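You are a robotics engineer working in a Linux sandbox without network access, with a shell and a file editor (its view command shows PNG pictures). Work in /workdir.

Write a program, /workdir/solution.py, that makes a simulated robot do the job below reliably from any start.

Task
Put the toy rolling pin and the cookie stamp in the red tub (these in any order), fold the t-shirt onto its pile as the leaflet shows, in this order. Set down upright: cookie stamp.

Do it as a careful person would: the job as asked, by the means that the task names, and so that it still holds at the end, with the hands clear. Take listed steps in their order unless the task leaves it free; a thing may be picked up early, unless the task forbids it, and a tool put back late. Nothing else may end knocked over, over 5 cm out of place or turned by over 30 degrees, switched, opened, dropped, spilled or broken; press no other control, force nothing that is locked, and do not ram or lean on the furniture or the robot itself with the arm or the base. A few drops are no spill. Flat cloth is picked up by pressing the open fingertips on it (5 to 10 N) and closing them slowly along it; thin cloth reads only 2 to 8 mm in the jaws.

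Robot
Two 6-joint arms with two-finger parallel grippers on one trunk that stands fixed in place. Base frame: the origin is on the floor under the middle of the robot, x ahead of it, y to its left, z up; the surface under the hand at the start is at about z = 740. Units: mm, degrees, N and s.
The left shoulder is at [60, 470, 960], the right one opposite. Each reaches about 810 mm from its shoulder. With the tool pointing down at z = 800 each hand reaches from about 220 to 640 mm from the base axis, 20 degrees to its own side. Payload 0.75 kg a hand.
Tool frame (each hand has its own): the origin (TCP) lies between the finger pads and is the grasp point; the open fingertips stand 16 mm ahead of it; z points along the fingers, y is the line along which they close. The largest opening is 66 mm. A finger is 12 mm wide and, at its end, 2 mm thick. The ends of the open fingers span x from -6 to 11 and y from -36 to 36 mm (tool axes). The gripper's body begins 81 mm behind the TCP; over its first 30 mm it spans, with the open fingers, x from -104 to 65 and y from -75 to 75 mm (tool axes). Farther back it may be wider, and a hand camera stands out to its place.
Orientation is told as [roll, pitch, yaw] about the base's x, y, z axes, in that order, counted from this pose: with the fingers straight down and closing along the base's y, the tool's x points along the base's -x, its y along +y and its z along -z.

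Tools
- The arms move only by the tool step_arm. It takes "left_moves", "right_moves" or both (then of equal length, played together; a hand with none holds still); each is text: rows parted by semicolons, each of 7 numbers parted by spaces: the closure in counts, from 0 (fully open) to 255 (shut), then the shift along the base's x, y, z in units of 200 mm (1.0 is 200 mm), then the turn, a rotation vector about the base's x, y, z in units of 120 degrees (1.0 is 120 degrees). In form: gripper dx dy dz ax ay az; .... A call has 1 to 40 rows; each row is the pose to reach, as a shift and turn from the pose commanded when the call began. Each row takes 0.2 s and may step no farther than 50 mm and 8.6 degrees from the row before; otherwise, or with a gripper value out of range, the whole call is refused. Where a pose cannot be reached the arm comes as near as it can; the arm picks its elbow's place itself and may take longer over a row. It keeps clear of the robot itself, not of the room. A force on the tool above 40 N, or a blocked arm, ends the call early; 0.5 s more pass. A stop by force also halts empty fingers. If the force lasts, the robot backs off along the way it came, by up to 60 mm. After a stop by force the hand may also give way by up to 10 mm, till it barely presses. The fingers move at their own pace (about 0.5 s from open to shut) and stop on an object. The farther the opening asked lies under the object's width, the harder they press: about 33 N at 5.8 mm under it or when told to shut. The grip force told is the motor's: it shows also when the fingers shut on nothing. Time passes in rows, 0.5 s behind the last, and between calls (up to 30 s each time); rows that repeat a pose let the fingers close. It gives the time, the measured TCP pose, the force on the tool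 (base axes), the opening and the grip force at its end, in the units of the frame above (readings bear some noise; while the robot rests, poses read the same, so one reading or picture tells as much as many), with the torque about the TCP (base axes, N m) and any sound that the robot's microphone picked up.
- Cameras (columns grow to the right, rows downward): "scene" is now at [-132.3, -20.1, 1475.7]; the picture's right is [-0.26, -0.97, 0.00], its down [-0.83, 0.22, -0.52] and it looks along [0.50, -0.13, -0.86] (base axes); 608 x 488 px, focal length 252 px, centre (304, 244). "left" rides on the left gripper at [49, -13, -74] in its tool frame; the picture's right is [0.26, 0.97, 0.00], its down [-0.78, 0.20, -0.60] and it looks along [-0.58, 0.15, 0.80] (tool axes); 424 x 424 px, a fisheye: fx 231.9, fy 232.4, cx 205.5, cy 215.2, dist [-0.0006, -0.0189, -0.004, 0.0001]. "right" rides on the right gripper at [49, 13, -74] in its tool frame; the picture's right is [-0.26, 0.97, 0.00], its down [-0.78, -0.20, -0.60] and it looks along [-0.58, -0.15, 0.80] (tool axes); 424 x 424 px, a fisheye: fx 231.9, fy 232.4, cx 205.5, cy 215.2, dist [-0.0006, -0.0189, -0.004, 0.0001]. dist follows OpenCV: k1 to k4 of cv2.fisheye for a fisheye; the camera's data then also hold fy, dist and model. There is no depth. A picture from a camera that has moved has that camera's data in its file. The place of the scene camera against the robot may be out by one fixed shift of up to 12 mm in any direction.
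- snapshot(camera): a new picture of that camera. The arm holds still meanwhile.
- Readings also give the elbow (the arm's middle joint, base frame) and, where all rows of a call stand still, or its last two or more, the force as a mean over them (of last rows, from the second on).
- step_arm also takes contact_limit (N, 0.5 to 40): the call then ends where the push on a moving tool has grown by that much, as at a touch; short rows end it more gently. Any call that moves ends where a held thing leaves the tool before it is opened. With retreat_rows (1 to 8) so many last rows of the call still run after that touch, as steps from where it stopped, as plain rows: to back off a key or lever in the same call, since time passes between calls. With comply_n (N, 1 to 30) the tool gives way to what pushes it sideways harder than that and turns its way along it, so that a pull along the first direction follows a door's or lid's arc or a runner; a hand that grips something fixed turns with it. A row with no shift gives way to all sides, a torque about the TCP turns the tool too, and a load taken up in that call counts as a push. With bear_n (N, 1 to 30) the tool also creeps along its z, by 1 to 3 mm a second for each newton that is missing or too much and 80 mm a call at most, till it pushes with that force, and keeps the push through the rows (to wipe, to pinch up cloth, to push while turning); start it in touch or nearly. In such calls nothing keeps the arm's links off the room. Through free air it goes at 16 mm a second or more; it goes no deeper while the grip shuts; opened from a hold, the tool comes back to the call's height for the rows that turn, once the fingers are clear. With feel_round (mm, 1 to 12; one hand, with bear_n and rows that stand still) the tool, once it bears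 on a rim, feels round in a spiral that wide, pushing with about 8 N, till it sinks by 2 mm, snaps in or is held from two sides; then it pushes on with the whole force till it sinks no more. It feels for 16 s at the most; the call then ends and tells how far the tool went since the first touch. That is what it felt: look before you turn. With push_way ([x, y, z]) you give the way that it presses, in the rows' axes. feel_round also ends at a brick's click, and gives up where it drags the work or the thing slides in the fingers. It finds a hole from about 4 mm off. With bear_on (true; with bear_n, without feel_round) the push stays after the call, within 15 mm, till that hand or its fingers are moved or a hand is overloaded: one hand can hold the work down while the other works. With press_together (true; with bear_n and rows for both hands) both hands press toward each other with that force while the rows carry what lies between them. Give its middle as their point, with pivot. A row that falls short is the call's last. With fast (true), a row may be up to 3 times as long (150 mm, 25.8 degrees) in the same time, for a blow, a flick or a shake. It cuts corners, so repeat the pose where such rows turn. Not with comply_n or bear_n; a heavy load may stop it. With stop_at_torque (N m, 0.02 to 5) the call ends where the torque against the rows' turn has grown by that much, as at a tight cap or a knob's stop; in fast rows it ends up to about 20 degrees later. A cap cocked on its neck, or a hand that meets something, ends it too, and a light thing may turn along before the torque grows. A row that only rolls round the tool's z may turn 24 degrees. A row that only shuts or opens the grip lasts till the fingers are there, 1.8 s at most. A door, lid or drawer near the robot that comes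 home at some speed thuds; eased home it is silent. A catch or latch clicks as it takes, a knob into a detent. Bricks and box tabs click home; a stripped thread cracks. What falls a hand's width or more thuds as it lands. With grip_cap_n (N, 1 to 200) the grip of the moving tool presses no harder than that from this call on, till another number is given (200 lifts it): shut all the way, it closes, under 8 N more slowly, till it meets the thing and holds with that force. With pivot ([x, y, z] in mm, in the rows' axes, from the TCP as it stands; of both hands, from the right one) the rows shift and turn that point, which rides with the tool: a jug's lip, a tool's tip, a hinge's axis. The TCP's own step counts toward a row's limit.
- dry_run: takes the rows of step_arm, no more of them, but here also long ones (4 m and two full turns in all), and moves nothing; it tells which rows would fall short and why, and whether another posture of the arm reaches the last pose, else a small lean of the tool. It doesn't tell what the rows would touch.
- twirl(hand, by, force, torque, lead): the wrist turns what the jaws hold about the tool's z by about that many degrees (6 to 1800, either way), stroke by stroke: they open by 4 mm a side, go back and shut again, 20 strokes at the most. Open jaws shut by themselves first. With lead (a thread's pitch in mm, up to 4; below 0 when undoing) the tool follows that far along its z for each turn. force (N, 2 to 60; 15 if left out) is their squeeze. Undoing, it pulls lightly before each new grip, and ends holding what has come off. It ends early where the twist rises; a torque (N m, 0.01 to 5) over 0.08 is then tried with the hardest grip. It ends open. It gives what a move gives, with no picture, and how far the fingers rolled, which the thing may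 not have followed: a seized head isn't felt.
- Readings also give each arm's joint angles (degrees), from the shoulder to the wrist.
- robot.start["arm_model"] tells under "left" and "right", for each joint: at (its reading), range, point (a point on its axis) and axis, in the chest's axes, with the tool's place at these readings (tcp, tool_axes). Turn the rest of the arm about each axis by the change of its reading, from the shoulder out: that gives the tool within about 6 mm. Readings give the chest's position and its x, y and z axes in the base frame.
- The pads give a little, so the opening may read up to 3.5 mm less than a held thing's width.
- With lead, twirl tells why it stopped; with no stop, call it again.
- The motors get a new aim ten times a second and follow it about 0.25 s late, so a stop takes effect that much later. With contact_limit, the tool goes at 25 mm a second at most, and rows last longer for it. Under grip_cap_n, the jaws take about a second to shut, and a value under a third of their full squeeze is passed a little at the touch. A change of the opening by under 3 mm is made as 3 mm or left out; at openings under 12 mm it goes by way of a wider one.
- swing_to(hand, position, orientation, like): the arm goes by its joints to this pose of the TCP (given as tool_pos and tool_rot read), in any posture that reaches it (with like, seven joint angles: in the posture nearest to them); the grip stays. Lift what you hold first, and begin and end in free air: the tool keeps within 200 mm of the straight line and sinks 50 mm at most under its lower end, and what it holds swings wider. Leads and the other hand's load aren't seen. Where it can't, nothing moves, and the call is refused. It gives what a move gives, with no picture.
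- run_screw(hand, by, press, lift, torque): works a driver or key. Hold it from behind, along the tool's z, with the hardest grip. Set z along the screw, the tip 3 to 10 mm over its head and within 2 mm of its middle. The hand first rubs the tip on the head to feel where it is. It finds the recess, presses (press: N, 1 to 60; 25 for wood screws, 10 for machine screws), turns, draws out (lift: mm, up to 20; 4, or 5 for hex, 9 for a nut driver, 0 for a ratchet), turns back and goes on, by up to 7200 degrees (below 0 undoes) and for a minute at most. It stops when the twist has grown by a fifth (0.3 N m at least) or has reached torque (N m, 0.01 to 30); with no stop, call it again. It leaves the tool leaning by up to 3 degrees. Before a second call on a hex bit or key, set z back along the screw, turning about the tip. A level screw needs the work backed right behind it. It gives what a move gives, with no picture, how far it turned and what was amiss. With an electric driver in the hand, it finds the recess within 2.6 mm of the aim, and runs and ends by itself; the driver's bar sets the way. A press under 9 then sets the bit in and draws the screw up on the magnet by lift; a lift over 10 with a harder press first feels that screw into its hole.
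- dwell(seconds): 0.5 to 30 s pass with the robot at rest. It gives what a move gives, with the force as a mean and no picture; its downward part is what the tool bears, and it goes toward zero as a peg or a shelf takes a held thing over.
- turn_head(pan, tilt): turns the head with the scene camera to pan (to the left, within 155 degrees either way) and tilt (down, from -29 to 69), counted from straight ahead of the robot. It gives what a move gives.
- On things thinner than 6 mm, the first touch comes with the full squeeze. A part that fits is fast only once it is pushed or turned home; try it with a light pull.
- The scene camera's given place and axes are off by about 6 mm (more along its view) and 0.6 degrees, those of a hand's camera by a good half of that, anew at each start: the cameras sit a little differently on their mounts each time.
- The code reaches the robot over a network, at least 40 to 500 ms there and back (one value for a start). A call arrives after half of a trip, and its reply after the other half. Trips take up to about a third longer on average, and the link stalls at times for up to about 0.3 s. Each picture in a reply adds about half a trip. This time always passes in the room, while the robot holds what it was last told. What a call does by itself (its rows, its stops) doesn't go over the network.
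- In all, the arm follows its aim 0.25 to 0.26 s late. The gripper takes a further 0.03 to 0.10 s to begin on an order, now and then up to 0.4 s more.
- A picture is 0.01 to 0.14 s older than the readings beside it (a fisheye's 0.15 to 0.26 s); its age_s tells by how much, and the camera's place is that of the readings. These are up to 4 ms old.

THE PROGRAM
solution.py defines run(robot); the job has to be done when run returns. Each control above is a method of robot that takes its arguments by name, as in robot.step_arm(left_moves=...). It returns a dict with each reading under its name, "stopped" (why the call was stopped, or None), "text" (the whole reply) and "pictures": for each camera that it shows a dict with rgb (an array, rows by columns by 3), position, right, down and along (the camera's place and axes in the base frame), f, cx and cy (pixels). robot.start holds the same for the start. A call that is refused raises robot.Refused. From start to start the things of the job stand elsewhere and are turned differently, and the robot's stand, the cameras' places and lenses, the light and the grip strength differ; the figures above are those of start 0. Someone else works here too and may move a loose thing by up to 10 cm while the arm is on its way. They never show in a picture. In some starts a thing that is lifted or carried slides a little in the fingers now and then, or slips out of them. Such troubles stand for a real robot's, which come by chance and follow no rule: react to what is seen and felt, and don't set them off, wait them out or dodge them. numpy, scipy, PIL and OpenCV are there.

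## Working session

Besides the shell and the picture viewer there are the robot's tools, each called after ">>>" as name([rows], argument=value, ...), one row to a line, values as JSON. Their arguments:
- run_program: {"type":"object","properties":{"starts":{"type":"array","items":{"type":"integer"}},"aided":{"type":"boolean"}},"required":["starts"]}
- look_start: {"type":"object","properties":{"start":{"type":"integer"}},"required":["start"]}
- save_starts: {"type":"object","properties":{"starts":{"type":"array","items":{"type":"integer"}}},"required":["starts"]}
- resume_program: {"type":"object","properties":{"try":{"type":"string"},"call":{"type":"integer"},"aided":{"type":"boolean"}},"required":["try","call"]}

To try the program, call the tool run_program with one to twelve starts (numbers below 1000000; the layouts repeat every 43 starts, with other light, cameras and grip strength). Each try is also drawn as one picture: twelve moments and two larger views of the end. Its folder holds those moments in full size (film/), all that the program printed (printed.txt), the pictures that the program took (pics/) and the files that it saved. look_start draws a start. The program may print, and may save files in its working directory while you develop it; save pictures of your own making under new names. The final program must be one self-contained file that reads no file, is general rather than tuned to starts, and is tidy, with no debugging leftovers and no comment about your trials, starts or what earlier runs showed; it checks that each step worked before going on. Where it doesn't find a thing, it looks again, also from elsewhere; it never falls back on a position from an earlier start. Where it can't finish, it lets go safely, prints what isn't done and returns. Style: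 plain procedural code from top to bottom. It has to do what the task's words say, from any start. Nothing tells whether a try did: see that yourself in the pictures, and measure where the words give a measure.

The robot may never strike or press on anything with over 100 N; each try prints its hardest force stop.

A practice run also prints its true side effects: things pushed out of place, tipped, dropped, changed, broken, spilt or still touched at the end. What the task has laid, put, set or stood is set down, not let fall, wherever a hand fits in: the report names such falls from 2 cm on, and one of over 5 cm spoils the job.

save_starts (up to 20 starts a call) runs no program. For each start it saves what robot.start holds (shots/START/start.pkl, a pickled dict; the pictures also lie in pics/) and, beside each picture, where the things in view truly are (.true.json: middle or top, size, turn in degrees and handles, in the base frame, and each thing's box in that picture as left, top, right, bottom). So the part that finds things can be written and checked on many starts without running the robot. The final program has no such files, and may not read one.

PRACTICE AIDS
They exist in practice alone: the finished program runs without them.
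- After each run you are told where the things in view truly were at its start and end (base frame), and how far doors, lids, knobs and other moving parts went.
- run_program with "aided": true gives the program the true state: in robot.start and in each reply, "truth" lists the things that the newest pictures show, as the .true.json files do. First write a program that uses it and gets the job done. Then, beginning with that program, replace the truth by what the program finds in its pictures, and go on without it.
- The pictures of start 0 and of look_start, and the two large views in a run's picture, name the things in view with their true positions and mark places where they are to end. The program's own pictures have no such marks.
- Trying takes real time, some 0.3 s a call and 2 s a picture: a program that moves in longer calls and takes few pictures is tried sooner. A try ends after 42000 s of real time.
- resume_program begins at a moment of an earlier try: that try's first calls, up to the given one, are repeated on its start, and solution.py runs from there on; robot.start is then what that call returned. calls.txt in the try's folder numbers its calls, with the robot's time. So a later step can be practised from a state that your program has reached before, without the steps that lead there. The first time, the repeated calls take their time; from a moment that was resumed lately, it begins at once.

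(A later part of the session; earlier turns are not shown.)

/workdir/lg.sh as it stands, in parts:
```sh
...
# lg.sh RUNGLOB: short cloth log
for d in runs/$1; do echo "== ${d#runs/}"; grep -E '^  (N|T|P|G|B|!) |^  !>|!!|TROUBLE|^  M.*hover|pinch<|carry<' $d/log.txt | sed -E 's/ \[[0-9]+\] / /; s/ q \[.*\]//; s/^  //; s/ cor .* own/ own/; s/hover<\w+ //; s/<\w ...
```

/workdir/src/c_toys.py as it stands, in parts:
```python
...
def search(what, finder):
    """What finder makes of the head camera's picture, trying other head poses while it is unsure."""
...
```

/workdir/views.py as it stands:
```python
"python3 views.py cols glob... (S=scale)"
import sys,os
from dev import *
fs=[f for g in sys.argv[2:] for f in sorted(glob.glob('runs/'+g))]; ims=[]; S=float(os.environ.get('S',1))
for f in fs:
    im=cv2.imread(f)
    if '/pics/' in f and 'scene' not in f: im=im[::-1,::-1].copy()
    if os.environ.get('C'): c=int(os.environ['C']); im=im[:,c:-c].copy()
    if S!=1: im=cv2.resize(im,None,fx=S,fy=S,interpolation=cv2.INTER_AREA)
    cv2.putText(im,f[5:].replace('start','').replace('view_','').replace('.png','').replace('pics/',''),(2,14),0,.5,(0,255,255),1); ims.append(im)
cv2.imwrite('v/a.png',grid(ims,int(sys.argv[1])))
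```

>>> run_program(starts=[0,21,1,9,16,19,3,11,26,15,10,13], aided=true)

```text
start 0: the program ran to its end; ended at 252 s after 113 calls; force stops 0; side effects: none; picture: runs/036_start0/film.png
truly, at the start (base frame, mm): toy rolling pin middle [337.0, 117.0, 756.0], turned -70.0 degrees; kid tub top [505.0, 110.0, 744.0], turned -90.0 degrees; cookie stamp middle [446.0, -34.0, 771.0], turned -109.0 degrees; teal t-shirt middle [505.0, -239.0, 742.0], its own corners (two of the hem, then the upper outer ends) [[287.0, -107.0, 742.0], [314.0, -407.0, 743.0], [626.0, -460.0, 743.0], [586.0, -1.0, 743.0]], the middle of its top edge [684.0, -224.0, 742.0], 100% lying open; red tub middle [505.0, 110.0, 762.0], turned -90.0 degrees; hexagon cake middle [345.0, 510.0, 758.0], turned -90.0 degrees
truly, at the end (base frame, mm): toy rolling pin middle [516.0, 95.0, 760.0], turned 5.0 degrees; kid tub top [504.0, 118.0, 744.0], turned -91.0 degrees; cookie stamp middle [487.0, 144.0, 775.0], turned -100.0 degrees; teal t-shirt middle [435.0, -578.0, 794.0], its own corners (two of the hem, then the upper outer ends) [[518.0, -484.0, 779.0], [539.0, -612.0, 785.0], [488.0, -589.0, 787.0], [482.0, -603.0, 796.0]], the middle of its top edge [520.0, -544.0, 788.0], 28% lying open; hexagon cake middle [345.0, 510.0, 758.0], turned -90.0 degrees; folded yellow t-shirt middle [433.0, -569.0, 770.0], turned -77.0 degrees; folded pink t-shirt middle [438.0, -567.0, 750.0], turned -78.0 degrees; hexagon cake middle [345.0, 600.0, 758.0], turned -90.0 degrees; birthday candle middle [474.0, 570.0, 775.0], turned -90.0 degrees; jam tart middle [365.0, -815.0, 750.0], turned -90.0 degrees; low wooden block middle [450.0, 620.0, 753.0], turned -90.0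 degrees; chocolate brownie middle [455.0, -815.0, 751.0], turned -95.0 degrees; honey bun middle [365.0, -900.0, 752.0], turned -90.0 degrees; cake square middle [455.0, -900.0, 752.0], turned -86.0 degrees
truly, parts that move: white pastry box inner wall turns from 90 (shut) to 0 (open) degrees: 0 at the start, 0 to 0 on the way, 0 at the end

start 21: the program ran to its end; ended at 290 s after 122 calls; force stops 0; side effects: none; picture: runs/036_start21/film.png
truly, at the start (base frame, mm): toy rolling pin middle [382.0, 135.0, 756.0], turned -76.0 degrees; kid tub top [555.0, 110.0, 744.0], turned -90.0 degrees; cookie stamp middle [438.0, 4.0, 771.0], turned -82.0 degrees; teal t-shirt middle [555.0, -239.0, 742.0], its own corners (two of the hem, then the upper outer ends) [[337.0, -107.0, 742.0], [364.0, -407.0, 743.0], [676.0, -460.0, 743.0], [636.0, -1.0, 743.0]], the middle of its top edge [734.0, -224.0, 742.0], 100% lying open; red tub middle [555.0, 110.0, 762.0], turned -90.0 degrees
truly, at the end (base frame, mm): toy rolling pin middle [570.0, 97.0, 760.0], turned 4.0 degrees; kid tub top [556.0, 110.0, 744.0], turned -90.0 degrees; cookie stamp middle [502.0, 132.0, 775.0], turned -70.0 degrees; teal t-shirt middle [472.0, -581.0, 795.0], its own corners (two of the hem, then the upper outer ends) [[579.0, -586.0, 789.0], [510.0, -654.0, 807.0], [508.0, -627.0, 789.0], [508.0, -635.0, 796.0]], the middle of its top edge [566.0, -607.0, 792.0], 28% lying open; hexagon cake middle [395.0, 510.0, 758.0], turned -90.0 degrees; folded yellow t-shirt middle [479.0, -592.0, 770.0], turned -114.0 degrees; hexagon cake middle [395.0, 600.0, 758.0], turned -90.0 degrees; folded pink t-shirt middle [478.0, -595.0, 750.0], turned -113.0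 degrees; jam tart middle [415.0, -815.0, 750.0], turned -90.0 degrees; low wooden block middle [500.0, 620.0, 753.0], turned -90.0 degrees; chocolate brownie middle [505.0, -815.0, 751.0], turned -95.0 degrees; honey bun middle [415.0, -900.0, 752.0], turned -90.0 degrees; cake square middle [505.0, -900.0, 752.0], turned -86.0 degrees
truly, parts that move: white pastry box inner wall turns from 90 (shut) to 0 (open) degrees: 0 at the start, 0 to 0 on the way, 0 at the end; white pastry box wall top turns from 90 (shut) to 0 (open) degrees: -0 at the start, -0 to -0 on the way, -0 at the end; white pastry box front wall turns from 90 (shut) to 0 (open) degrees: -0 at the start, -0 to -0 on the way, -0 at the end

start 1: the program ran to its end; ended at 270 s after 122 calls; force stops 0; side effects: none; picture: runs/036_start1/film.png
truly, at the start (base frame, mm): toy rolling pin middle [272.0, 189.0, 756.0], turned -98.0 degrees; kid tub top [455.0, 260.0, 744.0], turned -90.0 degrees; cookie stamp middle [387.0, 145.0, 771.0], turned -105.0 degrees; teal t-shirt middle [455.0, -90.0, 742.0], its own corners (two of the hem, then the upper outer ends) [[237.0, 43.0, 742.0], [264.0, -257.0, 743.0], [576.0, -310.0, 743.0], [536.0, 149.0, 743.0]], the middle of its top edge [634.0, -74.0, 742.0], 100% lying open; red tub middle [455.0, 260.0, 762.0], turned -90.0 degrees
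truly, at the end (base frame, mm): toy rolling pin middle [461.0, 245.0, 760.0], turned 5.0 degrees; kid tub top [457.0, 258.0, 744.0], turned -90.0 degrees; cookie stamp middle [392.0, 282.0, 775.0], turned -91.0 degrees; teal t-shirt middle [383.0, -458.0, 793.0], its own corners (two of the hem, then the upper outer ends) [[467.0, -446.0, 787.0], [470.0, -541.0, 779.0], [375.0, -399.0, 792.0], [432.0, -503.0, 800.0]], the middle of its top edge [474.0, -455.0, 784.0], 28% lying open; jam tart middle [315.0, -665.0, 750.0], turned -90.0 degrees; chocolate brownie middle [405.0, -665.0, 751.0], turned -95.0 degrees; honey bun middle [315.0, -750.0, 752.0], turned -90.0 degrees; cake square middle [405.0, -750.0, 752.0], turned -86.0 degrees; folded yellow t-shirt middle [396.0, -447.0, 770.0], turned -82.0 degrees; folded pink t-shirt middle [400.0, -447.0, 750.0], turned -83.0 degrees; hexagon cake middle [295.0, 660.0, 758.0], turned -90.0 degrees; red tub middle [457.0, 258.0, 762.0], turned -90.0 degrees; white pastry box inner wall middle [390.0, -852.0, 741.0], turned to 0.0 degrees (shut 90.0, open 0.0); white pastry box wall top middle [390.0, -879.0, 741.0], turned to -0.0 degrees (shut 90.0, open 0.0); white pastry box right front ear middle [284.0, -906.0, 741.0], turned to -0.0 degrees (shut 90.0, open 0.0); birthday candle middle [424.0, 720.0, 775.0], turned -90.0 degrees
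truly, parts that move: white pastry box inner wall turns from 90 (shut) to 0 (open) degrees: 0 at the start, 0 to 0 on the way, 0 at the end; white pastry box wall top turns from 90 (shut) to 0 (open) degrees: -0 at the start, -0 to -0 on the way, -0 at the end; white pastry box right front ear turns from 90 (shut) to 0 (open) degrees: -0 at the start, -0 to -0 on the way, -0 at the end; white pastry box front wall turns from 90 (shut) to 0 (open) degrees: -0 at the start, -0 to -0 on the way, -0 at the end

start 9: the program ran to its end; ended at 208 s after 99 calls; force stops 0; side effects: none; picture: runs/036_start9/film.png
truly, at the start (base frame, mm): toy rolling pin middle [283.0, 204.0, 756.0], turned -87.0 degrees; kid tub top [455.0, 260.0, 744.0], turned -90.0 degrees; cookie stamp middle [396.0, 107.0, 771.0], turned -99.0 degrees; teal t-shirt middle [455.0, -90.0, 742.0], its own corners (two of the hem, then the upper outer ends) [[237.0, 43.0, 742.0], [264.0, -257.0, 743.0], [576.0, -310.0, 743.0], [536.0, 149.0, 743.0]], the middle of its top edge [634.0, -74.0, 742.0], 100% lying open; red tub middle [455.0, 260.0, 762.0], turned -90.0 degrees
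truly, at the end (base frame, mm): toy rolling pin middle [461.0, 248.0, 760.0], turned 5.0 degrees; kid tub top [455.0, 260.0, 744.0], turned -90.0 degrees; cookie stamp middle [398.0, 278.0, 775.0], turned -84.0 degrees; teal t-shirt middle [371.0, -433.0, 798.0], its own corners (two of the hem, then the upper outer ends) [[470.0, -410.0, 787.0], [406.0, -499.0, 791.0], [406.0, -425.0, 792.0], [433.0, -475.0, 797.0]], the middle of its top edge [462.0, -459.0, 782.0], 26% lying open; jam tart middle [315.0, -665.0, 750.0], turned -90.0 degrees; chocolate brownie middle [405.0, -665.0, 751.0], turned -95.0 degrees; honey bun middle [315.0, -750.0, 752.0], turned -90.0 degrees; cake square middle [405.0, -750.0, 752.0], turned -86.0 degrees; folded yellow t-shirt middle [384.0, -426.0, 770.0], turned -98.0 degrees; folded pink t-shirt middle [387.0, -430.0, 750.0], turned -101.0 degrees; hexagon cake middle [295.0, 660.0, 758.0], turned -90.0 degrees; red tub middle [455.0, 260.0, 762.0], turned -90.0 degrees; white pastry box inner wall middle [390.0, -852.0, 741.0], turned to 0.0 degrees (shut 90.0, open 0.0); t-shirt leaflet middle [629.0, -558.0, 873.0], turned -89.0 degrees; white pastry box wall top middle [390.0, -879.0, 741.0], turned to -0.0 degrees (shut 90.0, open 0.0); white pastry box right front ear middle [284.0, -906.0, 741.0], turned to -0.0 degrees (shut 90.0, open 0.0)
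truly, parts that move: white pastry box inner wall turns from 90 (shut) to 0 (open) degrees: 0 at the start, 0 to 0 on the way, 0 at the end; white pastry box wall top turns from 90 (shut) to 0 (open) degrees: -0 at the start, -0 to -0 on the way, -0 at the end; white pastry box right front ear turns from 90 (shut) to 0 (open) degrees: -0 at the start, -0 to -0 on the way, -0 at the end; white pastry box front wall turns from 90 (shut) to 0 (open) degrees: -0 at the start, -0 to -0 on the way, -0 at the end

start 16: the program ran to its end; ended at 247 s after 111 calls; force stops 0; side effects: none; picture: runs/036_start16/film.png
truly, at the start (base frame, mm): toy rolling pin middle [282.0, 118.0, 756.0], turned -81.0 degrees; kid tub top [455.0, 160.0, 744.0], turned -90.0 degrees; cookie stamp middle [383.0, 33.0, 771.0], turned -99.0 degrees; teal t-shirt middle [455.0, -190.0, 742.0], its own corners (two of the hem, then the upper outer ends) [[237.0, -57.0, 742.0], [264.0, -357.0, 743.0], [576.0, -410.0, 743.0], [536.0, 49.0, 743.0]], the middle of its top edge [634.0, -174.0, 742.0], 100% lying open; red tub middle [455.0, 160.0, 762.0], turned -90.0 degrees
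truly, at the end (base frame, mm): toy rolling pin middle [455.0, 141.0, 760.0], turned 5.0 degrees; kid tub top [455.0, 155.0, 744.0], turned -90.0 degrees; cookie stamp middle [389.0, 171.0, 775.0], turned -89.0 degrees; teal t-shirt middle [362.0, -548.0, 795.0], its own corners (two of the hem, then the upper outer ends) [[424.0, -573.0, 796.0], [390.0, -669.0, 776.0], [386.0, -544.0, 790.0], [391.0, -608.0, 805.0]], the middle of its top edge [435.0, -599.0, 782.0], 28% lying open; folded yellow t-shirt middle [380.0, -546.0, 770.0], turned -116.0 degrees; folded pink t-shirt middle [379.0, -553.0, 750.0], turned -117.0 degrees; hexagon cake middle [295.0, 560.0, 758.0], turned -90.0 degrees; jam tart middle [315.0, -765.0, 750.0], turned -90.0 degrees; chocolate brownie middle [405.0, -765.0, 751.0], turned -95.0 degrees; hexagon cake middle [295.0, 650.0, 758.0], turned -90.0 degrees; honey bun middle [315.0, -850.0, 752.0], turned -90.0 degrees; cake square middle [405.0, -850.0, 752.0], turned -86.0 degrees; low wooden block middle [400.0, 670.0, 753.0], turned -90.0 degrees; t-shirt leaflet middle [647.0, -669.0, 873.0], turned -84.0 degrees; red tub middle [455.0, 155.0, 762.0], turned -90.0 degrees; white pastry box inner wall middle [390.0, -952.0, 741.0], turned to 0.0 degrees (shut 90.0, open 0.0)
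truly, parts that move: white pastry box inner wall turns from 90 (shut) to 0 (open) degrees: 0 at the start, 0 to 0 on the way, 0 at the end; white pastry box wall top turns from 90 (shut) to 0 (open) degrees: -0 at the start, -0 to -0 on the way, -0 at the end; white pastry box front wall turns from 90 (shut) to 0 (open) degrees: -0 at the start, -0 to -0 on the way, -0 at the end

start 19: the program ran to its end; ended at 260 s after 109 calls; force stops 0; side effects: none; picture: runs/036_start19/film.png
truly, at the start (base frame, mm): toy rolling pin middle [284.0, 159.0, 756.0], turned -68.0 degrees; kid tub top [455.0, 160.0, 744.0], turned -90.0 degrees; cookie stamp middle [306.0, -7.0, 771.0], turned -73.0 degrees; teal t-shirt middle [455.0, -190.0, 742.0], its own corners (two of the hem, then the upper outer ends) [[237.0, -57.0, 742.0], [264.0, -357.0, 743.0], [576.0, -410.0, 743.0], [536.0, 49.0, 743.0]], the middle of its top edge [634.0, -174.0, 742.0], 100% lying open; red tub middle [455.0, 160.0, 762.0], turned -90.0 degrees
truly, at the end (base frame, mm): toy rolling pin middle [459.0, 153.0, 760.0], turned 4.0 degrees; kid tub top [455.0, 161.0, 744.0], turned -90.0 degrees; cookie stamp middle [390.0, 180.0, 775.0], turned -52.0 degrees; teal t-shirt middle [384.0, -545.0, 795.0], its own corners (two of the hem, then the upper outer ends) [[436.0, -464.0, 789.0], [489.0, -584.0, 787.0], [410.0, -534.0, 791.0], [451.0, -534.0, 794.0]], the middle of its top edge [480.0, -520.0, 782.0], 29% lying open; folded yellow t-shirt middle [387.0, -543.0, 770.0], turned -71.0 degrees; folded pink t-shirt middle [392.0, -541.0, 750.0], turned -71.0 degrees; hexagon cake middle [295.0, 560.0, 758.0], turned -90.0 degrees; jam tart middle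 [315.0, -765.0, 750.0], turned -90.0 degrees; chocolate brownie middle [405.0, -765.0, 751.0], turned -95.0 degrees; birthday candle middle [424.0, 620.0, 775.0], turned -90.0 degrees; hexagon cake middle [295.0, 650.0, 758.0], turned -90.0 degrees; honey bun middle [315.0, -850.0, 752.0], turned -90.0 degrees; cake square middle [405.0, -850.0, 752.0], turned -86.0 degrees; birthday candle middle [424.0, 670.0, 775.0], turned -90.0 degrees; low wooden block middle [400.0, 670.0, 753.0], turned -90.0 degrees; t-shirt leaflet middle [668.0, -669.0, 873.0], turned -89.0 degrees
truly, parts that move: white pastry box inner wall turns from 90 (shut) to 0 (open) degrees: 0 at the start, 0 to 0 on the way, 0 at the end; white pastry box wall top turns from 90 (shut) to 0 (open) degrees: -0 at the start, -0 to -0 on the way, -0 at the end

start 3: the program ran to its end; ended at 346 s after 144 calls; force stops 0; side effects: none; picture: runs/036_start3/film.png
truly, at the start (base frame, mm): toy rolling pin middle [371.0, 156.0, 756.0], turned 79.0 degrees; kid tub top [555.0, 160.0, 744.0], turned -90.0 degrees; cookie stamp middle [440.0, -7.0, 771.0], turned -114.0 degrees; teal t-shirt middle [555.0, -190.0, 742.0], its own corners (two of the hem, then the upper outer ends) [[337.0, -57.0, 742.0], [364.0, -357.0, 743.0], [676.0, -410.0, 743.0], [636.0, 49.0, 743.0]], the middle of its top edge [734.0, -174.0, 742.0], 100% lying open; red tub middle [555.0, 160.0, 762.0], turned -90.0 degrees
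truly, at the end (base frame, mm): toy rolling pin middle [561.0, 145.0, 760.0], turned -174.0 degrees; kid tub top [555.0, 156.0, 744.0], turned -89.0 degrees; cookie stamp middle [493.0, 171.0, 775.0], turned -94.0 degrees; teal t-shirt middle [460.0, -510.0, 794.0], its own corners (two of the hem, then the upper outer ends) [[574.0, -501.0, 796.0], [537.0, -590.0, 791.0], [487.0, -518.0, 790.0], [498.0, -552.0, 805.0]], the middle of its top edge [539.0, -549.0, 799.0], 28% lying open; hexagon cake middle [395.0, 560.0, 758.0], turned -90.0 degrees; folded yellow t-shirt middle [456.0, -511.0, 770.0], turned -105.0 degrees; jam tart middle [415.0, -765.0, 750.0], turned -90.0 degrees; folded pink t-shirt middle [457.0, -515.0, 750.0], turned -106.0 degrees; hexagon cake middle [395.0, 650.0, 758.0], turned -90.0 degrees; chocolate brownie middle [505.0, -765.0, 751.0], turned -95.0 degrees; honey bun middle [415.0, -850.0, 752.0], turned -90.0 degrees; cake square middle [505.0, -850.0, 752.0], turned -86.0 degrees; low wooden block middle [500.0, 670.0, 753.0], turned -90.0 degrees
truly, parts that move: white pastry box inner wall turns from 90 (shut) to 0 (open) degrees: 0 at the start, 0 to 0 on the way, 0 at the end; white pastry box wall top turns from 90 (shut) to 0 (open) degrees: -0 at the start, -0 to -0 on the way, -0 at the end; white pastry box front wall turns from 90 (shut) to 0 (open) degrees: -0 at the start, -0 to -0 on the way, -0 at the end

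start 11: the program ran to its end; ended at 261 s after 120 calls; force stops 0; side effects: none; picture: runs/036_start11/film.png
truly, at the start (base frame, mm): toy rolling pin middle [354.0, 167.0, 756.0], turned -96.0 degrees; kid tub top [555.0, 160.0, 744.0], turned -90.0 degrees; cookie stamp middle [430.0, 37.0, 771.0], turned -104.0 degrees; teal t-shirt middle [555.0, -189.0, 742.0], its own corners (two of the hem, then the upper outer ends) [[337.0, -57.0, 742.0], [364.0, -357.0, 743.0], [676.0, -410.0, 743.0], [635.0, 49.0, 743.0]], the middle of its top edge [734.0, -174.0, 742.0], 100% lying open; red tub middle [555.0, 160.0, 762.0], turned -90.0 degrees
truly, at the end (base frame, mm): toy rolling pin middle [561.0, 147.0, 760.0], turned 3.0 degrees; kid tub top [555.0, 159.0, 744.0], turned -90.0 degrees; cookie stamp middle [490.0, 174.0, 775.0], turned -89.0 degrees; teal t-shirt middle [436.0, -583.0, 796.0], its own corners (two of the hem, then the upper outer ends) [[509.0, -567.0, 794.0], [546.0, -615.0, 788.0], [467.0, -573.0, 794.0], [476.0, -640.0, 803.0]], the middle of its top edge [529.0, -581.0, 788.0], 25% lying open; folded yellow t-shirt middle [446.0, -577.0, 770.0], turned -87.0 degrees; hexagon cake middle [395.0, 560.0, 758.0], turned -90.0 degrees; folded pink t-shirt middle [452.0, -579.0, 750.0], turned -87.0 degrees; jam tart middle [415.0, -765.0, 750.0], turned -90.0 degrees; hexagon cake middle [395.0, 650.0, 758.0], turned -90.0 degrees; chocolate brownie middle [505.0, -765.0, 751.0], turned -95.0 degrees; honey bun middle [415.0, -850.0, 752.0], turned -90.0 degrees; cake square middle [505.0, -850.0, 752.0], turned -86.0 degrees; low wooden block middle [500.0, 670.0, 753.0], turned -90.0 degrees; t-shirt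 leaflet middle [705.0, -652.0, 873.0], turned -90.0 degrees
truly, parts that move: white pastry box inner wall turns from 90 (shut) to 0 (open) degrees: 0 at the start, 0 to 0 on the way, 0 at the end; white pastry box wall top turns from 90 (shut) to 0 (open) degrees: -0 at the start, -0 to -0 on the way, -0 at the end; white pastry box front wall turns from 90 (shut) to 0 (open) degrees: -0 at the start, -0 to -0 on the way, -0 at the end; white pastry box right front ear turns from 90 (shut) to 0 (open) degrees: -0 at the start, -0 to -0 on the way, -0 at the end

start 26: the program ran to its end; ended at 226 s after 99 calls; force stops 0; side effects: none; picture: runs/036_start26/film.png
truly, at the start (base frame, mm): toy rolling pin middle [313.0, 90.0, 756.0], turned -92.0 degrees; kid tub top [505.0, 210.0, 744.0], turned -90.0 degrees; cookie stamp middle [445.0, 102.0, 771.0], turned -78.0 degrees; teal t-shirt middle [505.0, -140.0, 742.0], its own corners (two of the hem, then the upper outer ends) [[287.0, -7.0, 742.0], [314.0, -307.0, 743.0], [626.0, -360.0, 743.0], [586.0, 99.0, 743.0]], the middle of its top edge [684.0, -124.0, 742.0], 100% lying open; red tub middle [505.0, 210.0, 762.0], turned -90.0 degrees
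truly, at the end (base frame, mm): toy rolling pin middle [517.0, 199.0, 760.0], turned 4.0 degrees; kid tub top [505.0, 210.0, 744.0], turned -90.0 degrees; cookie stamp middle [447.0, 230.0, 775.0], turned -66.0 degrees; teal t-shirt middle [405.0, -459.0, 795.0], its own corners (two of the hem, then the upper outer ends) [[491.0, -468.0, 790.0], [511.0, -530.0, 785.0], [398.0, -379.0, 783.0], [449.0, -506.0, 801.0]], the middle of its top edge [496.0, -483.0, 790.0], 25% lying open; jam tart middle [365.0, -715.0, 750.0], turned -90.0 degrees; hexagon cake middle [345.0, 610.0, 758.0], turned -90.0 degrees; chocolate brownie middle [455.0, -715.0, 751.0], turned -95.0 degrees; folded yellow t-shirt middle [416.0, -456.0, 770.0], turned -95.0 degrees; honey bun middle [365.0, -800.0, 752.0], turned -90.0 degrees; folded pink t-shirt middle [422.0, -460.0, 750.0], turned -94.0 degrees; cake square middle [455.0, -800.0, 752.0], turned -86.0 degrees; hexagon cake middle [345.0, 700.0, 758.0], turned -90.0 degrees; t-shirt leaflet middle [648.0, -613.0, 873.0], turned -91.0 degrees; red tub middle [505.0, 210.0, 762.0], turned -90.0 degrees; low wooden block middle [450.0, 720.0, 753.0], turned -90.0 degrees; white pastry box inner wall middle [440.0, -902.0, 741.0], turned to 0.0 degrees (shut 90.0, open 0.0)
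truly, parts that move: white pastry box inner wall turns from 90 (shut) to 0 (open) degrees: 0 at the start, 0 to 0 on the way, 0 at the end; white pastry box right front ear turns from 90 (shut) to 0 (open) degrees: -0 at the start, -0 to -0 on the way, -0 at the end; white pastry box wall top turns from 90 (shut) to 0 (open) degrees: -0 at the start, -0 to -0 on the way, -0 at the end; white pastry box front wall turns from 90 (shut) to 0 (open) degrees: -0 at the start, -0 to -0 on the way, -0 at the end

start 15: the program ran to its end; ended at 297 s after 123 calls; force stops 0; side effects: none; picture: runs/036_start15/film.png
truly, at the start (base frame, mm): toy rolling pin middle [323.0, 146.0, 756.0], turned -106.0 degrees; kid tub top [505.0, 210.0, 744.0], turned -90.0 degrees; cookie stamp middle [461.0, 61.0, 771.0], turned -70.0 degrees; teal t-shirt middle [505.0, -140.0, 742.0], its own corners (two of the hem, then the upper outer ends) [[287.0, -7.0, 742.0], [314.0, -307.0, 743.0], [626.0, -360.0, 743.0], [586.0, 99.0, 743.0]], the middle of its top edge [684.0, -124.0, 742.0], 100% lying open; red tub middle [505.0, 210.0, 762.0], turned -90.0 degrees; folded yellow t-shirt middle [399.0, -442.0, 770.0], turned -89.0 degrees; folded pink t-shirt middle [405.0, -437.0, 750.0], turned -91.0 degrees
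truly, at the end (base frame, mm): toy rolling pin middle [511.0, 190.0, 760.0], turned 4.0 degrees; kid tub top [507.0, 204.0, 744.0], turned -90.0 degrees; cookie stamp middle [443.0, 216.0, 775.0], turned -59.0 degrees; teal t-shirt middle [386.0, -456.0, 795.0], its own corners (two of the hem, then the upper outer ends) [[455.0, -467.0, 803.0], [466.0, -488.0, 796.0], [415.0, -457.0, 790.0], [419.0, -521.0, 800.0]], the middle of its top edge [476.0, -469.0, 785.0], 25% lying open; jam tart middle [365.0, -715.0, 750.0], turned -90.0 degrees; hexagon cake middle [345.0, 610.0, 758.0], turned -90.0 degrees; folded yellow t-shirt middle [400.0, -445.0, 770.0], turned -94.0 degrees; chocolate brownie middle [455.0, -715.0, 751.0], turned -95.0 degrees; honey bun middle [365.0, -800.0, 752.0], turned -90.0 degrees; folded pink t-shirt middle [404.0, -449.0, 750.0], turned -95.0 degrees; cake square middle [455.0, -800.0, 752.0], turned -86.0 degrees; hexagon cake middle [345.0, 700.0, 758.0], turned -90.0 degrees; red tub middle [507.0, 204.0, 762.0], turned -90.0 degrees; birthday candle middle [474.0, 720.0, 775.0], turned -90.0 degrees; white pastry box inner wall middle [440.0, -902.0, 741.0], turned to 0.0 degrees (shut 90.0, open 0.0); low wooden block middle [450.0, 720.0, 753.0], turned -90.0 degrees
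truly, parts that move: white pastry box inner wall turns from 90 (shut) to 0 (open) degrees: 0 at the start, 0 to 0 on the way, 0 at the end; white pastry box right front ear turns from 90 (shut) to 0 (open) degrees: -0 at the start, -0 to -0 on the way, -0 at the end; white pastry box wall top turns from 90 (shut) to 0 (open) degrees: -0 at the start, -0 to -0 on the way, -0 at the end; white pastry box front wall turns from 90 (shut) to 0 (open) degrees: -0 at the start, -0 to -0 on the way, -0 at the end

start 10: the program ran to its end; ended at 239 s after 112 calls; force stops 0; side effects: none; picture: runs/036_start10/film.png
truly, at the start (base frame, mm): toy rolling pin middle [327.0, 166.0, 756.0], turned 119.0 degrees; kid tub top [505.0, 160.0, 744.0], turned -90.0 degrees; cookie stamp middle [368.0, 19.0, 771.0], turned -51.0 degrees; teal t-shirt middle [505.0, -190.0, 742.0], its own corners (two of the hem, then the upper outer ends) [[287.0, -57.0, 742.0], [314.0, -357.0, 743.0], [626.0, -410.0, 743.0], [586.0, 49.0, 743.0]], the middle of its top edge [684.0, -174.0, 742.0], 100% lying open; red tub middle [505.0, 160.0, 762.0], turned -90.0 degrees
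truly, at the end (base frame, mm): toy rolling pin middle [508.0, 150.0, 760.0], turned -176.0 degrees; kid tub top [504.0, 161.0, 744.0], turned -90.0 degrees; cookie stamp middle [445.0, 180.0, 775.0], turned -33.0 degrees; teal t-shirt middle [419.0, -589.0, 793.0], its own corners (two of the hem, then the upper outer ends) [[502.0, -550.0, 786.0], [501.0, -650.0, 791.0], [456.0, -563.0, 787.0], [481.0, -631.0, 799.0]], the middle of its top edge [517.0, -621.0, 784.0], 29% lying open; folded yellow t-shirt middle [433.0, -582.0, 770.0], turned -91.0 degrees; hexagon cake middle [345.0, 560.0, 758.0], turned -90.0 degrees; folded pink t-shirt middle [438.0, -586.0, 750.0], turned -91.0 degrees; jam tart middle [365.0, -765.0, 750.0], turned -90.0 degrees; chocolate brownie middle [455.0, -765.0, 751.0], turned -95.0 degrees; hexagon cake middle [345.0, 650.0, 758.0], turned -90.0 degrees; honey bun middle [365.0, -850.0, 752.0], turned -90.0 degrees; cake square middle [455.0, -850.0, 752.0], turned -86.0 degrees; low wooden block middle [450.0, 670.0, 753.0], turned -90.0 degrees; red tub middle [504.0, 161.0, 762.0], turned -90.0 degrees; white pastry box inner wall middle [440.0, -952.0, 741.0], turned to 0.0 degrees (shut 90.0, open 0.0); t-shirt leaflet middle [706.0, -704.0, 873.0], turned -86.0 degrees
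truly, parts that move: white pastry box inner wall turns from 90 (shut) to 0 (open) degrees: 0 at the start, 0 to 0 on the way, 0 at the end; white pastry box wall top turns from 90 (shut) to 0 (open) degrees: -0 at the start, -0 to -0 on the way, -0 at the end; white pastry box front wall turns from 90 (shut) to 0 (open) degrees: -0 at the start, -0 to -0 on the way, -0 at the end

start 13: the program ran to its end; ended at 251 s after 116 calls; force stops 0; side effects: none; picture: runs/036_start13/film.png
truly, at the start (base frame, mm): toy rolling pin middle [327.0, 151.0, 756.0], turned 67.0 degrees; kid tub top [505.0, 110.0, 744.0], turned -90.0 degrees; cookie stamp middle [442.0, -51.0, 771.0], turned -58.0 degrees; teal t-shirt middle [505.0, -239.0, 742.0], its own corners (two of the hem, then the upper outer ends) [[287.0, -107.0, 742.0], [314.0, -407.0, 743.0], [626.0, -460.0, 743.0], [586.0, -1.0, 743.0]], the middle of its top edge [684.0, -224.0, 742.0], 100% lying open; red tub middle [505.0, 110.0, 762.0], turned -90.0 degrees; folded yellow t-shirt middle [399.0, -598.0, 770.0], turned -88.0 degrees; folded pink t-shirt middle [405.0, -593.0, 750.0], turned -91.0 degrees
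truly, at the end (base frame, mm): toy rolling pin middle [495.0, 91.0, 760.0], turned -175.0 degrees; kid tub top [501.0, 103.0, 744.0], turned -89.0 degrees; cookie stamp middle [427.0, 115.0, 775.0], turned -48.0 degrees; teal t-shirt middle [437.0, -583.0, 796.0], its own corners (two of the hem, then the upper outer ends) [[511.0, -559.0, 790.0], [550.0, -621.0, 788.0], [425.0, -520.0, 791.0], [486.0, -624.0, 796.0]], the middle of its top edge [530.0, -589.0, 791.0], 24% lying open; hexagon cake middle [345.0, 510.0, 758.0], turned -90.0 degrees; folded yellow t-shirt middle [445.0, -588.0, 770.0], turned -81.0 degrees; folded pink t-shirt middle [451.0, -585.0, 750.0], turned -83.0 degrees; hexagon cake middle [345.0, 600.0, 758.0], turned -90.0 degrees; jam tart middle [365.0, -815.0, 750.0], turned -90.0 degrees; low wooden block middle [450.0, 620.0, 753.0], turned -90.0 degrees; chocolate brownie middle [455.0, -815.0, 751.0], turned -95.0 degrees; honey bun middle [365.0, -900.0, 752.0], turned -90.0 degrees; cake square middle [455.0, -900.0, 752.0], turned -86.0 degrees; t-shirt leaflet middle [683.0, -751.0, 873.0], turned -82.0 degrees
truly, parts that move: white pastry box inner wall turns from 90 (shut) to 0 (open) degrees: 0 at the start, 0 to 0 on the way, 0 at the end; white pastry box wall top turns from 90 (shut) to 0 (open) degrees: -0 at the start, -0 to -0 on the way, -0 at the end
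TROUBLE the pile is not back in its place
```

```bash
cd /workdir && for d in runs/036_*; do echo "== ${d#runs/}"; grep -E '^  (N folded|P|G|!) |^  !>|!!|TROUBLE|^  M.*hover<fold_onto|pinch<fold_onto' $d/log.txt | sed -E 's/ \[[0-9]+\] / /; s/ q \[.*\]//; s/^  //; s/hover<\w+ //; s/<\w+//; s/ \[[-0-9,]+\] e .* w / w /' | awk '/N folded/{if(n++==0)next} {printf "%s | ", $0} END{print ""}' | cut -c1-700; done; S=.8 python3 views.py 6 '036_*/view_4.png'
```

```text
== 036_start0
P home 62 [429,-565,750] 13 [425,-575,770] 16 | P work 82 [368,-257,750] 17 [364,-257,770] 18 | N folded -10 164 385 [478,-60,744] 2 | M35 #85 [504,-27,752] -3 d [10,-5] fit 0.86 | M36 #86 [479,-101,752] 0 d [0,0] fit 0.69 | #88 187 pinch l w 7.0  | #88 187 pinch r w 6.7  | G u [-93,107] l [75,83,96,101] r [-95,-101,-113,-116] | G cor [[-82,69],[-87,-83],[81,-95],[100,74]] hem [[99,62],[95,-63]] neck [91,5] top 828 | P back 113 [438,-567,750] 12 [433,-569,770] 13 | 
== 036_start1
P home 56 [388,-447,750] 7 [383,-456,770] 9 | P work 68 [375,-252,750] 19 [370,-252,770] 21 | N folded -6 157 390 [460,-60,744] 2 | ! near 13 14 155 [2,2] | M31 #71 [481,-31,752] -2 d [6,-7] fit 0.74 | M32 #72 [478,-95,752] 1 d [11,2] fit 0.84 | ! near press 1 6 154 [2,2] | ! near pinch 7 8 157 [2,2] | #74 142 pinch l w 7.4  | #74 142 pinch r w 4.0  | ! near pinch 0 4 157 [2,2] | #75 144 pinch r w 44.0  | ! near press 2 3 157 [2,2] | ! near pinch 1 8 157 [2,2] | #77 147 pinch r w 7.8  | G u [-106,94] l [86,76,73,77] r [-88,-100,-115,-102] | G cor [[-82,79],[-102,-76],[54,-108],[87,66]] hem [[71,-7],[61,-100]] neck [76,-19] top 816 | P back 122 [400,-447,750] 7 [396,-447,770] 8 | 
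== 036_start10
P home 62 [420,-583,750] -1 [414,-588,770] 1 | P work 78 [373,-247,750] 20 [368,-249,770] 22 | N folded -7 153 401 [459,-55,744] 2 | ! near 13 14 151 [2,2] | M34 #81 [476,-25,752] -4 d [-1,-3] fit 0.69 | M35 #82 [473,-90,752] -2 d [5,1] fit 0.82 | ! near press 1 6 151 [2,2] | ! near pinch 0 8 152 [2,2] | #84 168 pinch l w 3.2  | #84 168 pinch r w 7.5  | ! near pinch 0 4 152 [2,2] | #85 169 pinch l w 43.5  | ! near press 2 3 152 [2,2] | ! near pinch 7 8 152 [2,2] | #87 173 pinch l w 8.0  | ! near carry 0 21 157 [2,2] | G u [-107,99] l [90,93,98,94] r [-88,-97,-114,-107] | G cor [[-83,78],[-105,-69],[88,-87],[89,69]] hem [[68,33],[69,-68]] neck [85,-39] top 818 | P back 112 [438,-586,750] -1 [
== 036_start11
P home 62 [460,-576,750] 2 [454,-583,770] 5 | P work 78 [390,-253,750] 19 [385,-254,770] 20 | N folded -14 161 396 [468,-55,744] 2 | M34 #81 [504,-22,752] -1 d [15,-2] fit 0.81 | M35 #82 [484,-104,752] 5 d [14,-9] fit 0.64 | #84 168 pinch l w 4.2  | #84 168 pinch r w 7.7  | #85 170 pinch l w 44.2  | #87 173 pinch l w 6.5  | G u [-102,103] l [77,76,76,79] r [-98,-95,-89,-87] | G cor [[-95,66],[-80,-86],[82,-82],[82,72]] hem [[64,6],[97,-44]] neck [83,-9] top 816 | P back 120 [452,-579,750] 3 [446,-577,770] 3 | 
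== 036_start13
P home 65 [405,-593,750] -1 [399,-598,770] 2 | P work 81 [370,-271,750] 22 [364,-271,770] 25 | N folded 1 139 391 [469,-76,744] 2 | ! near 13 14 151 [2,2] | M34 #84 [489,-40,752] -1 d [11,1] fit 0.86 | M35 #85 [491,-104,752] -2 d [12,7] fit 0.83 | ! near press 0 7 151 [2,2] | ! near pinch 0 8 155 [2,2] | #87 175 pinch l w 7.8  | #87 175 pinch r w 6.7  | ! near carry 0 20 158 [2,2] | G u [-94,99] l [89,93,88,82] r [-64,-67,-70,-72] | G cor [[-87,79],[-82,-59],[97,-62],[86,78]] hem [[70,19],[99,-48]] neck [84,-14] top 817 | TROUBLE the pile is not back in its place | 
== 036_start15
P home 56 [405,-437,750] -1 [399,-442,770] 1 | P work 96 [382,-250,750] 16 [376,-251,770] 18 | N folded -11 154 397 [457,-58,744] 2 | ! near 14 15 152 [2,2] | M38 #99 [475,-31,752] 1 d [1,-5] fit 0.78 | M39 #100 [458,-96,752] 2 d [-3,-2] fit 0.70 | ! near press 0 6 152 [2,2] | ! near pinch 0 8 153 [2,2] | #102 241 pinch l w 6.8  | #102 241 pinch r w 6.7  | ! near carry 0 21 157 [2,2] | G u [-105,94] l [77,75,69,69] r [-89,-92,-96,-95] | G cor [[-89,73],[-100,-78],[70,-93],[90,60]] hem [[57,-19],[70,-38]] neck [78,-20] top 816 | P back 123 [404,-449,750] -5 [400,-445,770] -4 | 
== 036_start16
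P home 64 [385,-547,750] -30 [383,-550,770] -28 | P work 80 [382,-245,750] 14 [374,-246,770] 16 | N folded -6 158 397 [455,-52,744] 2 | ! near 13 14 155 [2,2] | M35 #83 [475,-30,752] 1 d [6,-14] fit 0.87 | M36 #84 [466,-88,752] -3 d [5,1] fit 0.83 | ! near press 1 6 155 [2,2] | ! near pinch 0 8 155 [2,2] | #86 175 pinch l w 7.3  | #86 175 pinch r w 7.8  | G u [-107,90] l [83,81,76,78] r [-85,-92,-107,-100] | G cor [[-85,81],[-107,-78],[65,-105],[82,68]] hem [[51,-4],[65,-105]] neck [72,-23] top 819 | P back 111 [379,-553,750] -27 [380,-546,770] -26 | 
== 036_start19
P home 62 [386,-541,750] 21 [384,-552,770] 23 | P work 78 [367,-260,750] 16 [363,-261,770] 17 | N folded -6 157 383 [469,-63,744] 2 | ! near 13 14 155 [2,2] | M34 #81 [475,-22,752] 2 d [-8,6] fit 0.60 | M35 #82 [469,-107,752] 5 d [-7,-7] fit 0.60 | ! near press 0 6 155 [2,2] | ! near pinch 0 8 155 [2,2] | #84 188 pinch l w 7.9  | #84 188 pinch r w 6.4  | ! near carry 0 20 159 [2,2] | G u [-98,99] l [84,92,95,99] r [-90,-89,-91,-90] | G cor [[-86,79],[-89,-85],[95,-83],[83,97]] hem [[72,57],[82,-73]] neck [95,-9] top 819 | P back 109 [392,-541,750] 19 [387,-543,770] 19 | 
== 036_start21
P home 64 [498,-588,750] -25 [495,-591,770] -22 | P work 88 [409,-255,750] 18 [403,-257,770] 19 | N folded -19 168 393 [488,-63,744] 2 | M37 #91 [507,-22,752] -3 d [-6,5] fit 0.62 | M38 #92 [480,-102,752] 0 d [-5,4] fit 0.57 | #94 213 pinch l w 3.4  | #94 213 pinch r w 7.1  | #95 215 pinch l w 44.3  | #97 219 pinch l w 6.3  | G u [-107,95] l [94,99,112,110] r [-82,-85,-97,-103] | G cor [[-90,92],[-100,-76],[69,-76],[80,96]] hem [[89,48],[53,-44]] neck [85,24] top 829 | P back 122 [478,-595,750] -23 [479,-592,770] -24 | 
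== 036_start26
P home 56 [408,-452,750] -12 [403,-456,770] -9 | P work 68 [383,-236,750] 12 [375,-236,770] 15 | N folded -8 147 402 [449,-51,744] 2 | ! near 13 14 151 [2,2] | M31 #71 [474,-29,752] -1 d [6,-11] fit 0.72 | M32 #72 [475,-88,752] -6 d [17,-1] fit 0.83 | ! near press 1 7 151 [2,2] | ! near pinch 7 8 152 [2,2] | #74 156 pinch l w 6.4  | #74 156 pinch r w 6.4  | G u [-99,101] l [74,83,76,81] r [-81,-81,-82,-86] | G cor [[-85,70],[-91,-73],[93,-84],[76,75]] hem [[76,-4],[101,-63]] neck [81,-18] top 814 | P back 99 [422,-460,750] -4 [416,-456,770] -5 | 
== 036_start3
#26 46 set_in_tub l w 0.0 !! stopped in row 6 (left hand): the held thing left the tool; the commanded pose is now the measured one | P home 73 [472,-515,750] -21 [469,-518,770] -18 | P work 113 [392,-265,750] 15 [386,-266,770] 18 | N folded -13 167 384 [469,-67,744] 2 | M46 #116 [507,-33,752] -3 d [18,-5] fit 0.87 | M47 #117 [471,-106,752] -3 d [0,3] fit 0.57 | #119 277 pinch l w 6.0  | #119 277 pinch r w 6.9  | G u [-83,109] l [97,97,100,100] r [-76,-92,-101,-101] | G cor [[-74,86],[-82,-77],[87,-75],[106,73]] hem [[111,40],[99,-55]] neck [91,-16] top 819 | P back 144 [457,-515,750] -16 [456,-511,770] -15 | 
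== 036_start9
P home 56 [368,-416,750] -9 [363,-420,770] -7 | P work 72 [363,-253,750] 17 [358,-254,770] 21 | N folded -11 152 400 [461,-62,744] 2 | ! near 14 15 154 [2,2] | M32 #75 [485,-29,752] -3 d [3,1] fit 0.65 | M33 #76 [467,-99,752] -1 d [-1,1] fit 0.70 | ! near press 0 6 154 [2,2] | ! near pinch 0 8 157 [2,2] | #78 153 pinch l w 7.4  | #78 153 pinch r w 5.9  | ! near carry 0 21 159 [2,2] | G u [-103,98] l [77,77,80,81] r [-94,-98,-102,-93] | G cor [[-88,69],[-99,-82],[87,-74],[81,80]] hem [[83,28],[30,-68]] neck [80,-22] top 822 | P back 99 [387,-430,750] -11 [384,-426,770] -8 | 
```

View /workdir/v/a.png

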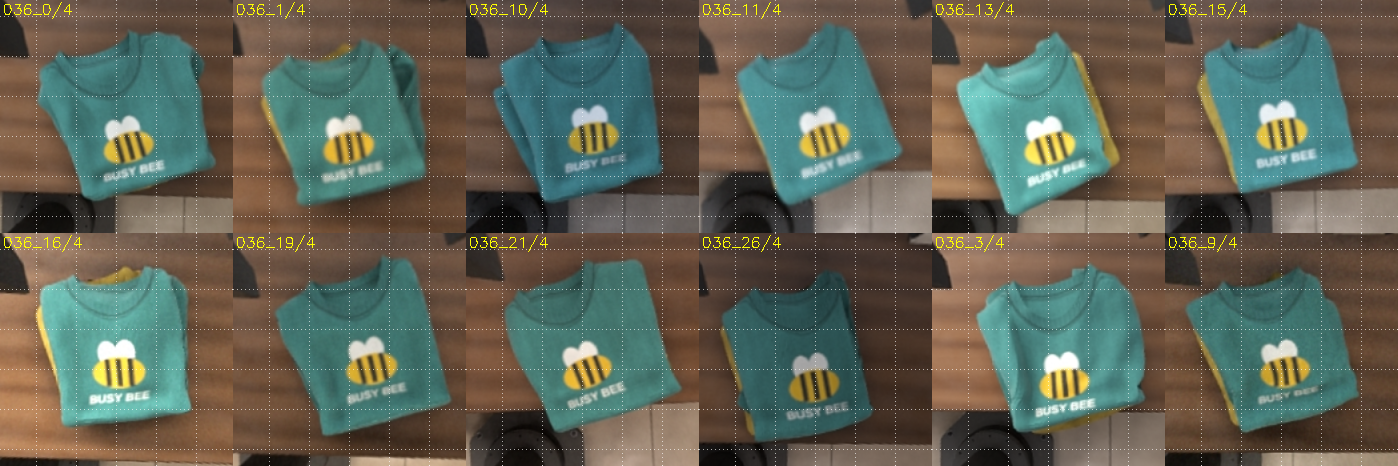

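```bash
cd /workdir && cat > strips.py <<'E'
import sys,glob,re,json,numpy as np
for d in sorted(glob.glob('runs/'+sys.argv[1])):
    t=open(d+'/log.txt').read()
    m=re.search(r'  T 1 \d+ top (\d+) cor (\S+) own (\S+) nec (\S+)',t)
    if not m: continue
    c,o,n=[np.array(json.loads(x),float)[...,:2] for x in m.groups()[1:]]
    f=re.search(r'N folded (\S+) (\d+) (\d+) (\S+)',t); yaw=np.radians(float(f[1])); R=np.array([[np.cos(yaw),-np.sin(yaw)],[np.sin(yaw),np.cos(yaw)]])
    mid=c.mean(0); g=lambda p:np.round((p-mid)@R).astype(int).tolist()
    w=re.findall(r'pinch<fold_sides_in (\w).* w (\S+)',t)
    print(d[5:],'w',f[2],'yaw',f[1],'top',m[1],'cor',g(c),'own',g(o),'neck',g(n),' '.join(a+b for a,b in w if float(b)<20))
E
python3 strips.py '036_*' | sed 's/, /,/g'; S=.62 python3 views.py 6 '036_*/view_1.png'
```

```text
036_start0 w 164 yaw -11 top 763 cor [[-187,-85],[186,-68],[187,74],[-186,79]] own [[-190,17],[-185,-38],[108,38],[109,-69]] neck [188,8] l3.8 r3.8
036_start1 w 157 yaw -6 top 763 cor [[-199,-92],[195,-63],[181,73],[-176,82]] own [[-177,16],[-203,-68],[78,52],[125,-64]] neck [183,-13] l3.1 r3.1
036_start10 w 153 yaw -7 top 765 cor [[-196,-84],[199,-64],[181,71],[-184,77]] own [[-185,12],[-200,-44],[53,31],[117,-65]] neck [185,-15] l4.2 r3.5
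036_start11 w 161 yaw -14 top 762 cor [[-189,-81],[187,-79],[184,80],[-182,79]] own [[-183,20],[-187,-25],[104,58],[125,-62]] neck [191,-5] l4.8 r3.4
036_start13 w 139 yaw 1 top 768 cor [[-182,76],[-196,-84],[197,-59],[181,67]] own [[-184,10],[-203,-37],[65,47],[120,-50]] neck [183,-19] l3.5 r2.5 r3.2
036_start15 w 154 yaw -11 top 764 cor [[-192,-74],[186,-78],[189,75],[-184,77]] own [[-186,8],[-190,-17],[101,59],[118,-70]] neck [191,-1] l3.8 r3.6
036_start16 w 157 yaw -7 top 764 cor [[-194,-90],[199,-60],[182,75],[-187,75]] own [[-186,4],[-198,-53],[83,57],[123,-64]] neck [185,-10] l4.3 r3.3
036_start19 w 157 yaw -6 top 763 cor [[-196,-96],[199,-61],[182,74],[-186,83]] own [[-188,27],[-201,-54],[82,59],[121,-62]] neck [185,-12] l4.4 r3.5
036_start21 w 168 yaw -20 top 763 cor [[-189,-81],[176,-73],[201,70],[-188,84]] own [[-192,18],[-188,-36],[100,51],[111,-61]] neck [189,21] l3.6 r4.0
036_start26 w 146 yaw -8 top 770 cor [[-197,-84],[201,-63],[178,72],[-181,75]] own [[-181,12],[-202,-29],[57,54],[129,-61]] neck [186,-23] l3.2 r3.2
036_start3 w 167 yaw -13 top 767 cor [[-186,-84],[184,-70],[187,80],[-185,74]] own [[-185,21],[-181,-40],[108,27],[116,-68]] neck [191,4] l3.9 r3.5
036_start9 w 152 yaw -11 top 766 cor [[-197,-79],[193,-68],[184,66],[-180,81]] own [[-184,12],[-198,-38],[67,61],[123,-62]] neck [187,-19] l4.3 r3.5
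```

View /workdir/v/a.png

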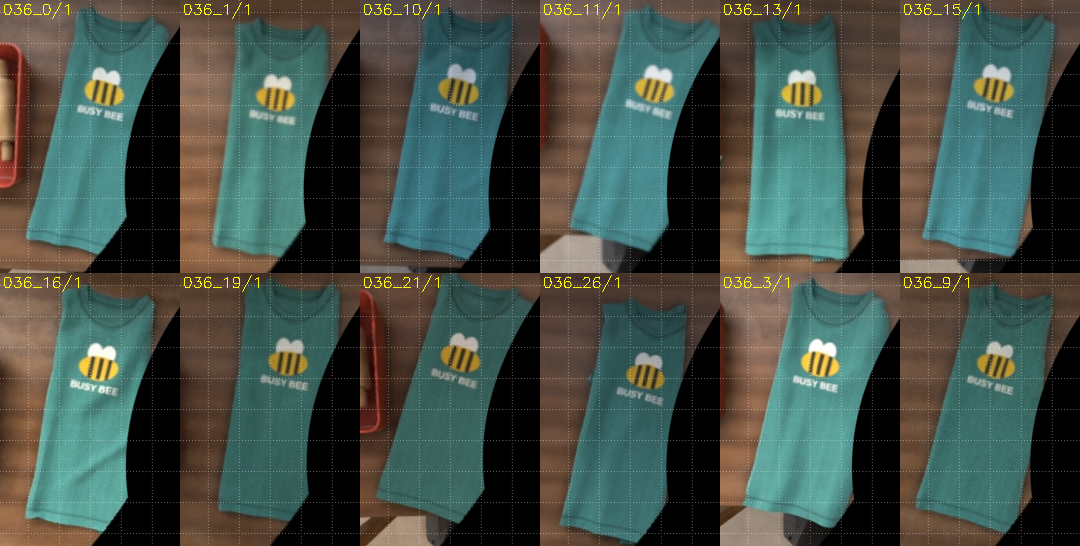

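```bash
cd /workdir && grep -H '^  B' runs/036_*/log.txt | sed 's/runs.036_//; s/.log.txt://' | tr '\n' ';'; grep -A12 'P work' runs/036_start13/log.txt | head -1; grep -E 'N return|N push -90|M.*return' runs/036_start13/log.txt | cut -c1-120; echo 'again((0,0),leans2=(35,36))' > default_job.txt; cat > g.sh <<'E'
#!/bin/bash
for d in runs/$1; do echo -n "== ${d#runs/} "; grep -E '^JOB|^  (N folded|G) |^  !>|!!|TROUBLE|pinch<fold_onto' $d/log.txt | sed -E 's/ \[[0-9]+\] / /; s/ q \[.*\]//; s/^  //; s/<\w+//; s/ \[[-0-9,]+\] e .* w / /; s/^#[0-9]+ [0-9]+ pinch //; s/^G //; s/^JOB //; s/N folded (\S+ \S+).*/W \1/' | grep -vE '^[lr] 4[0-9]\.' | uniq | tr '\n' ' ' | cut -c1-${W:-400}; echo; done
E
chmod +x g.sh
```

```text
start0  B 82 [-4,-16,0];start1  B 68 [-3,-5,0];start10  B 78 [-15,9,0];start11  B 78 [-13,4,0];start13  B 81 [-1,-6,0];start15  B 96 [0,-6,0];start16  B 80 [-18,-2,0];start19  B 78 [1,-7,0];start21  B 88 [-17,7,0];start26  B 68 [-5,-4,0];start3  B 113 [3,-9,0];start9  B 72 [-12,-9,0];  P work 81 [370,-271,750] 22 [364,-271,770] 25
  N return [363,-272,768] 25 [395,-597,768] 0
  N push -90 to [380,-380,749] 17 off -38 -7
  M36 #100 search<return_pile [400,-362,795] 21 d [19,13] fit 0.94
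  N return [398,-368,795] 21 [395,-597,768] 0
  N push -90 to [396,-477,749] 6 off -52 -8
  M37 #104 search<return_pile [420,-461,795] 16 d [22,10] fit 0.89
  N return [419,-467,795] 16 [395,-597,768] 0
  N push -90 to [404,-542,749] -6 off -52 -8
  M38 #108 search<return_pile [434,-532,795] 12 d [28,4] fit 0.87
  N return [432,-538,795] 12 [395,-597,768] 0
  N push -90 to [424,-585,749] -1 off -52 -8
  M39 #112 search<return_pile [440,-574,795] 9 d [15,5] fit 0.86
  N return [439,-580,795] 9 [395,-597,768] 0
  N push -90 to [438,-588,749] 7 off -52 -8
  M40 #116 search<return_pile [441,-581,795] 9 d [2,2] fit 0.86
  N return [439,-586,795] 9 [395,-597,768] 0
```

```bash
cd /workdir && echo 'again((-4,-16),leans2=(35,36))' > q/a; echo 'again((-17,7),leans2=(35,36))' > q/b; ls q
```

```text
a
b
```

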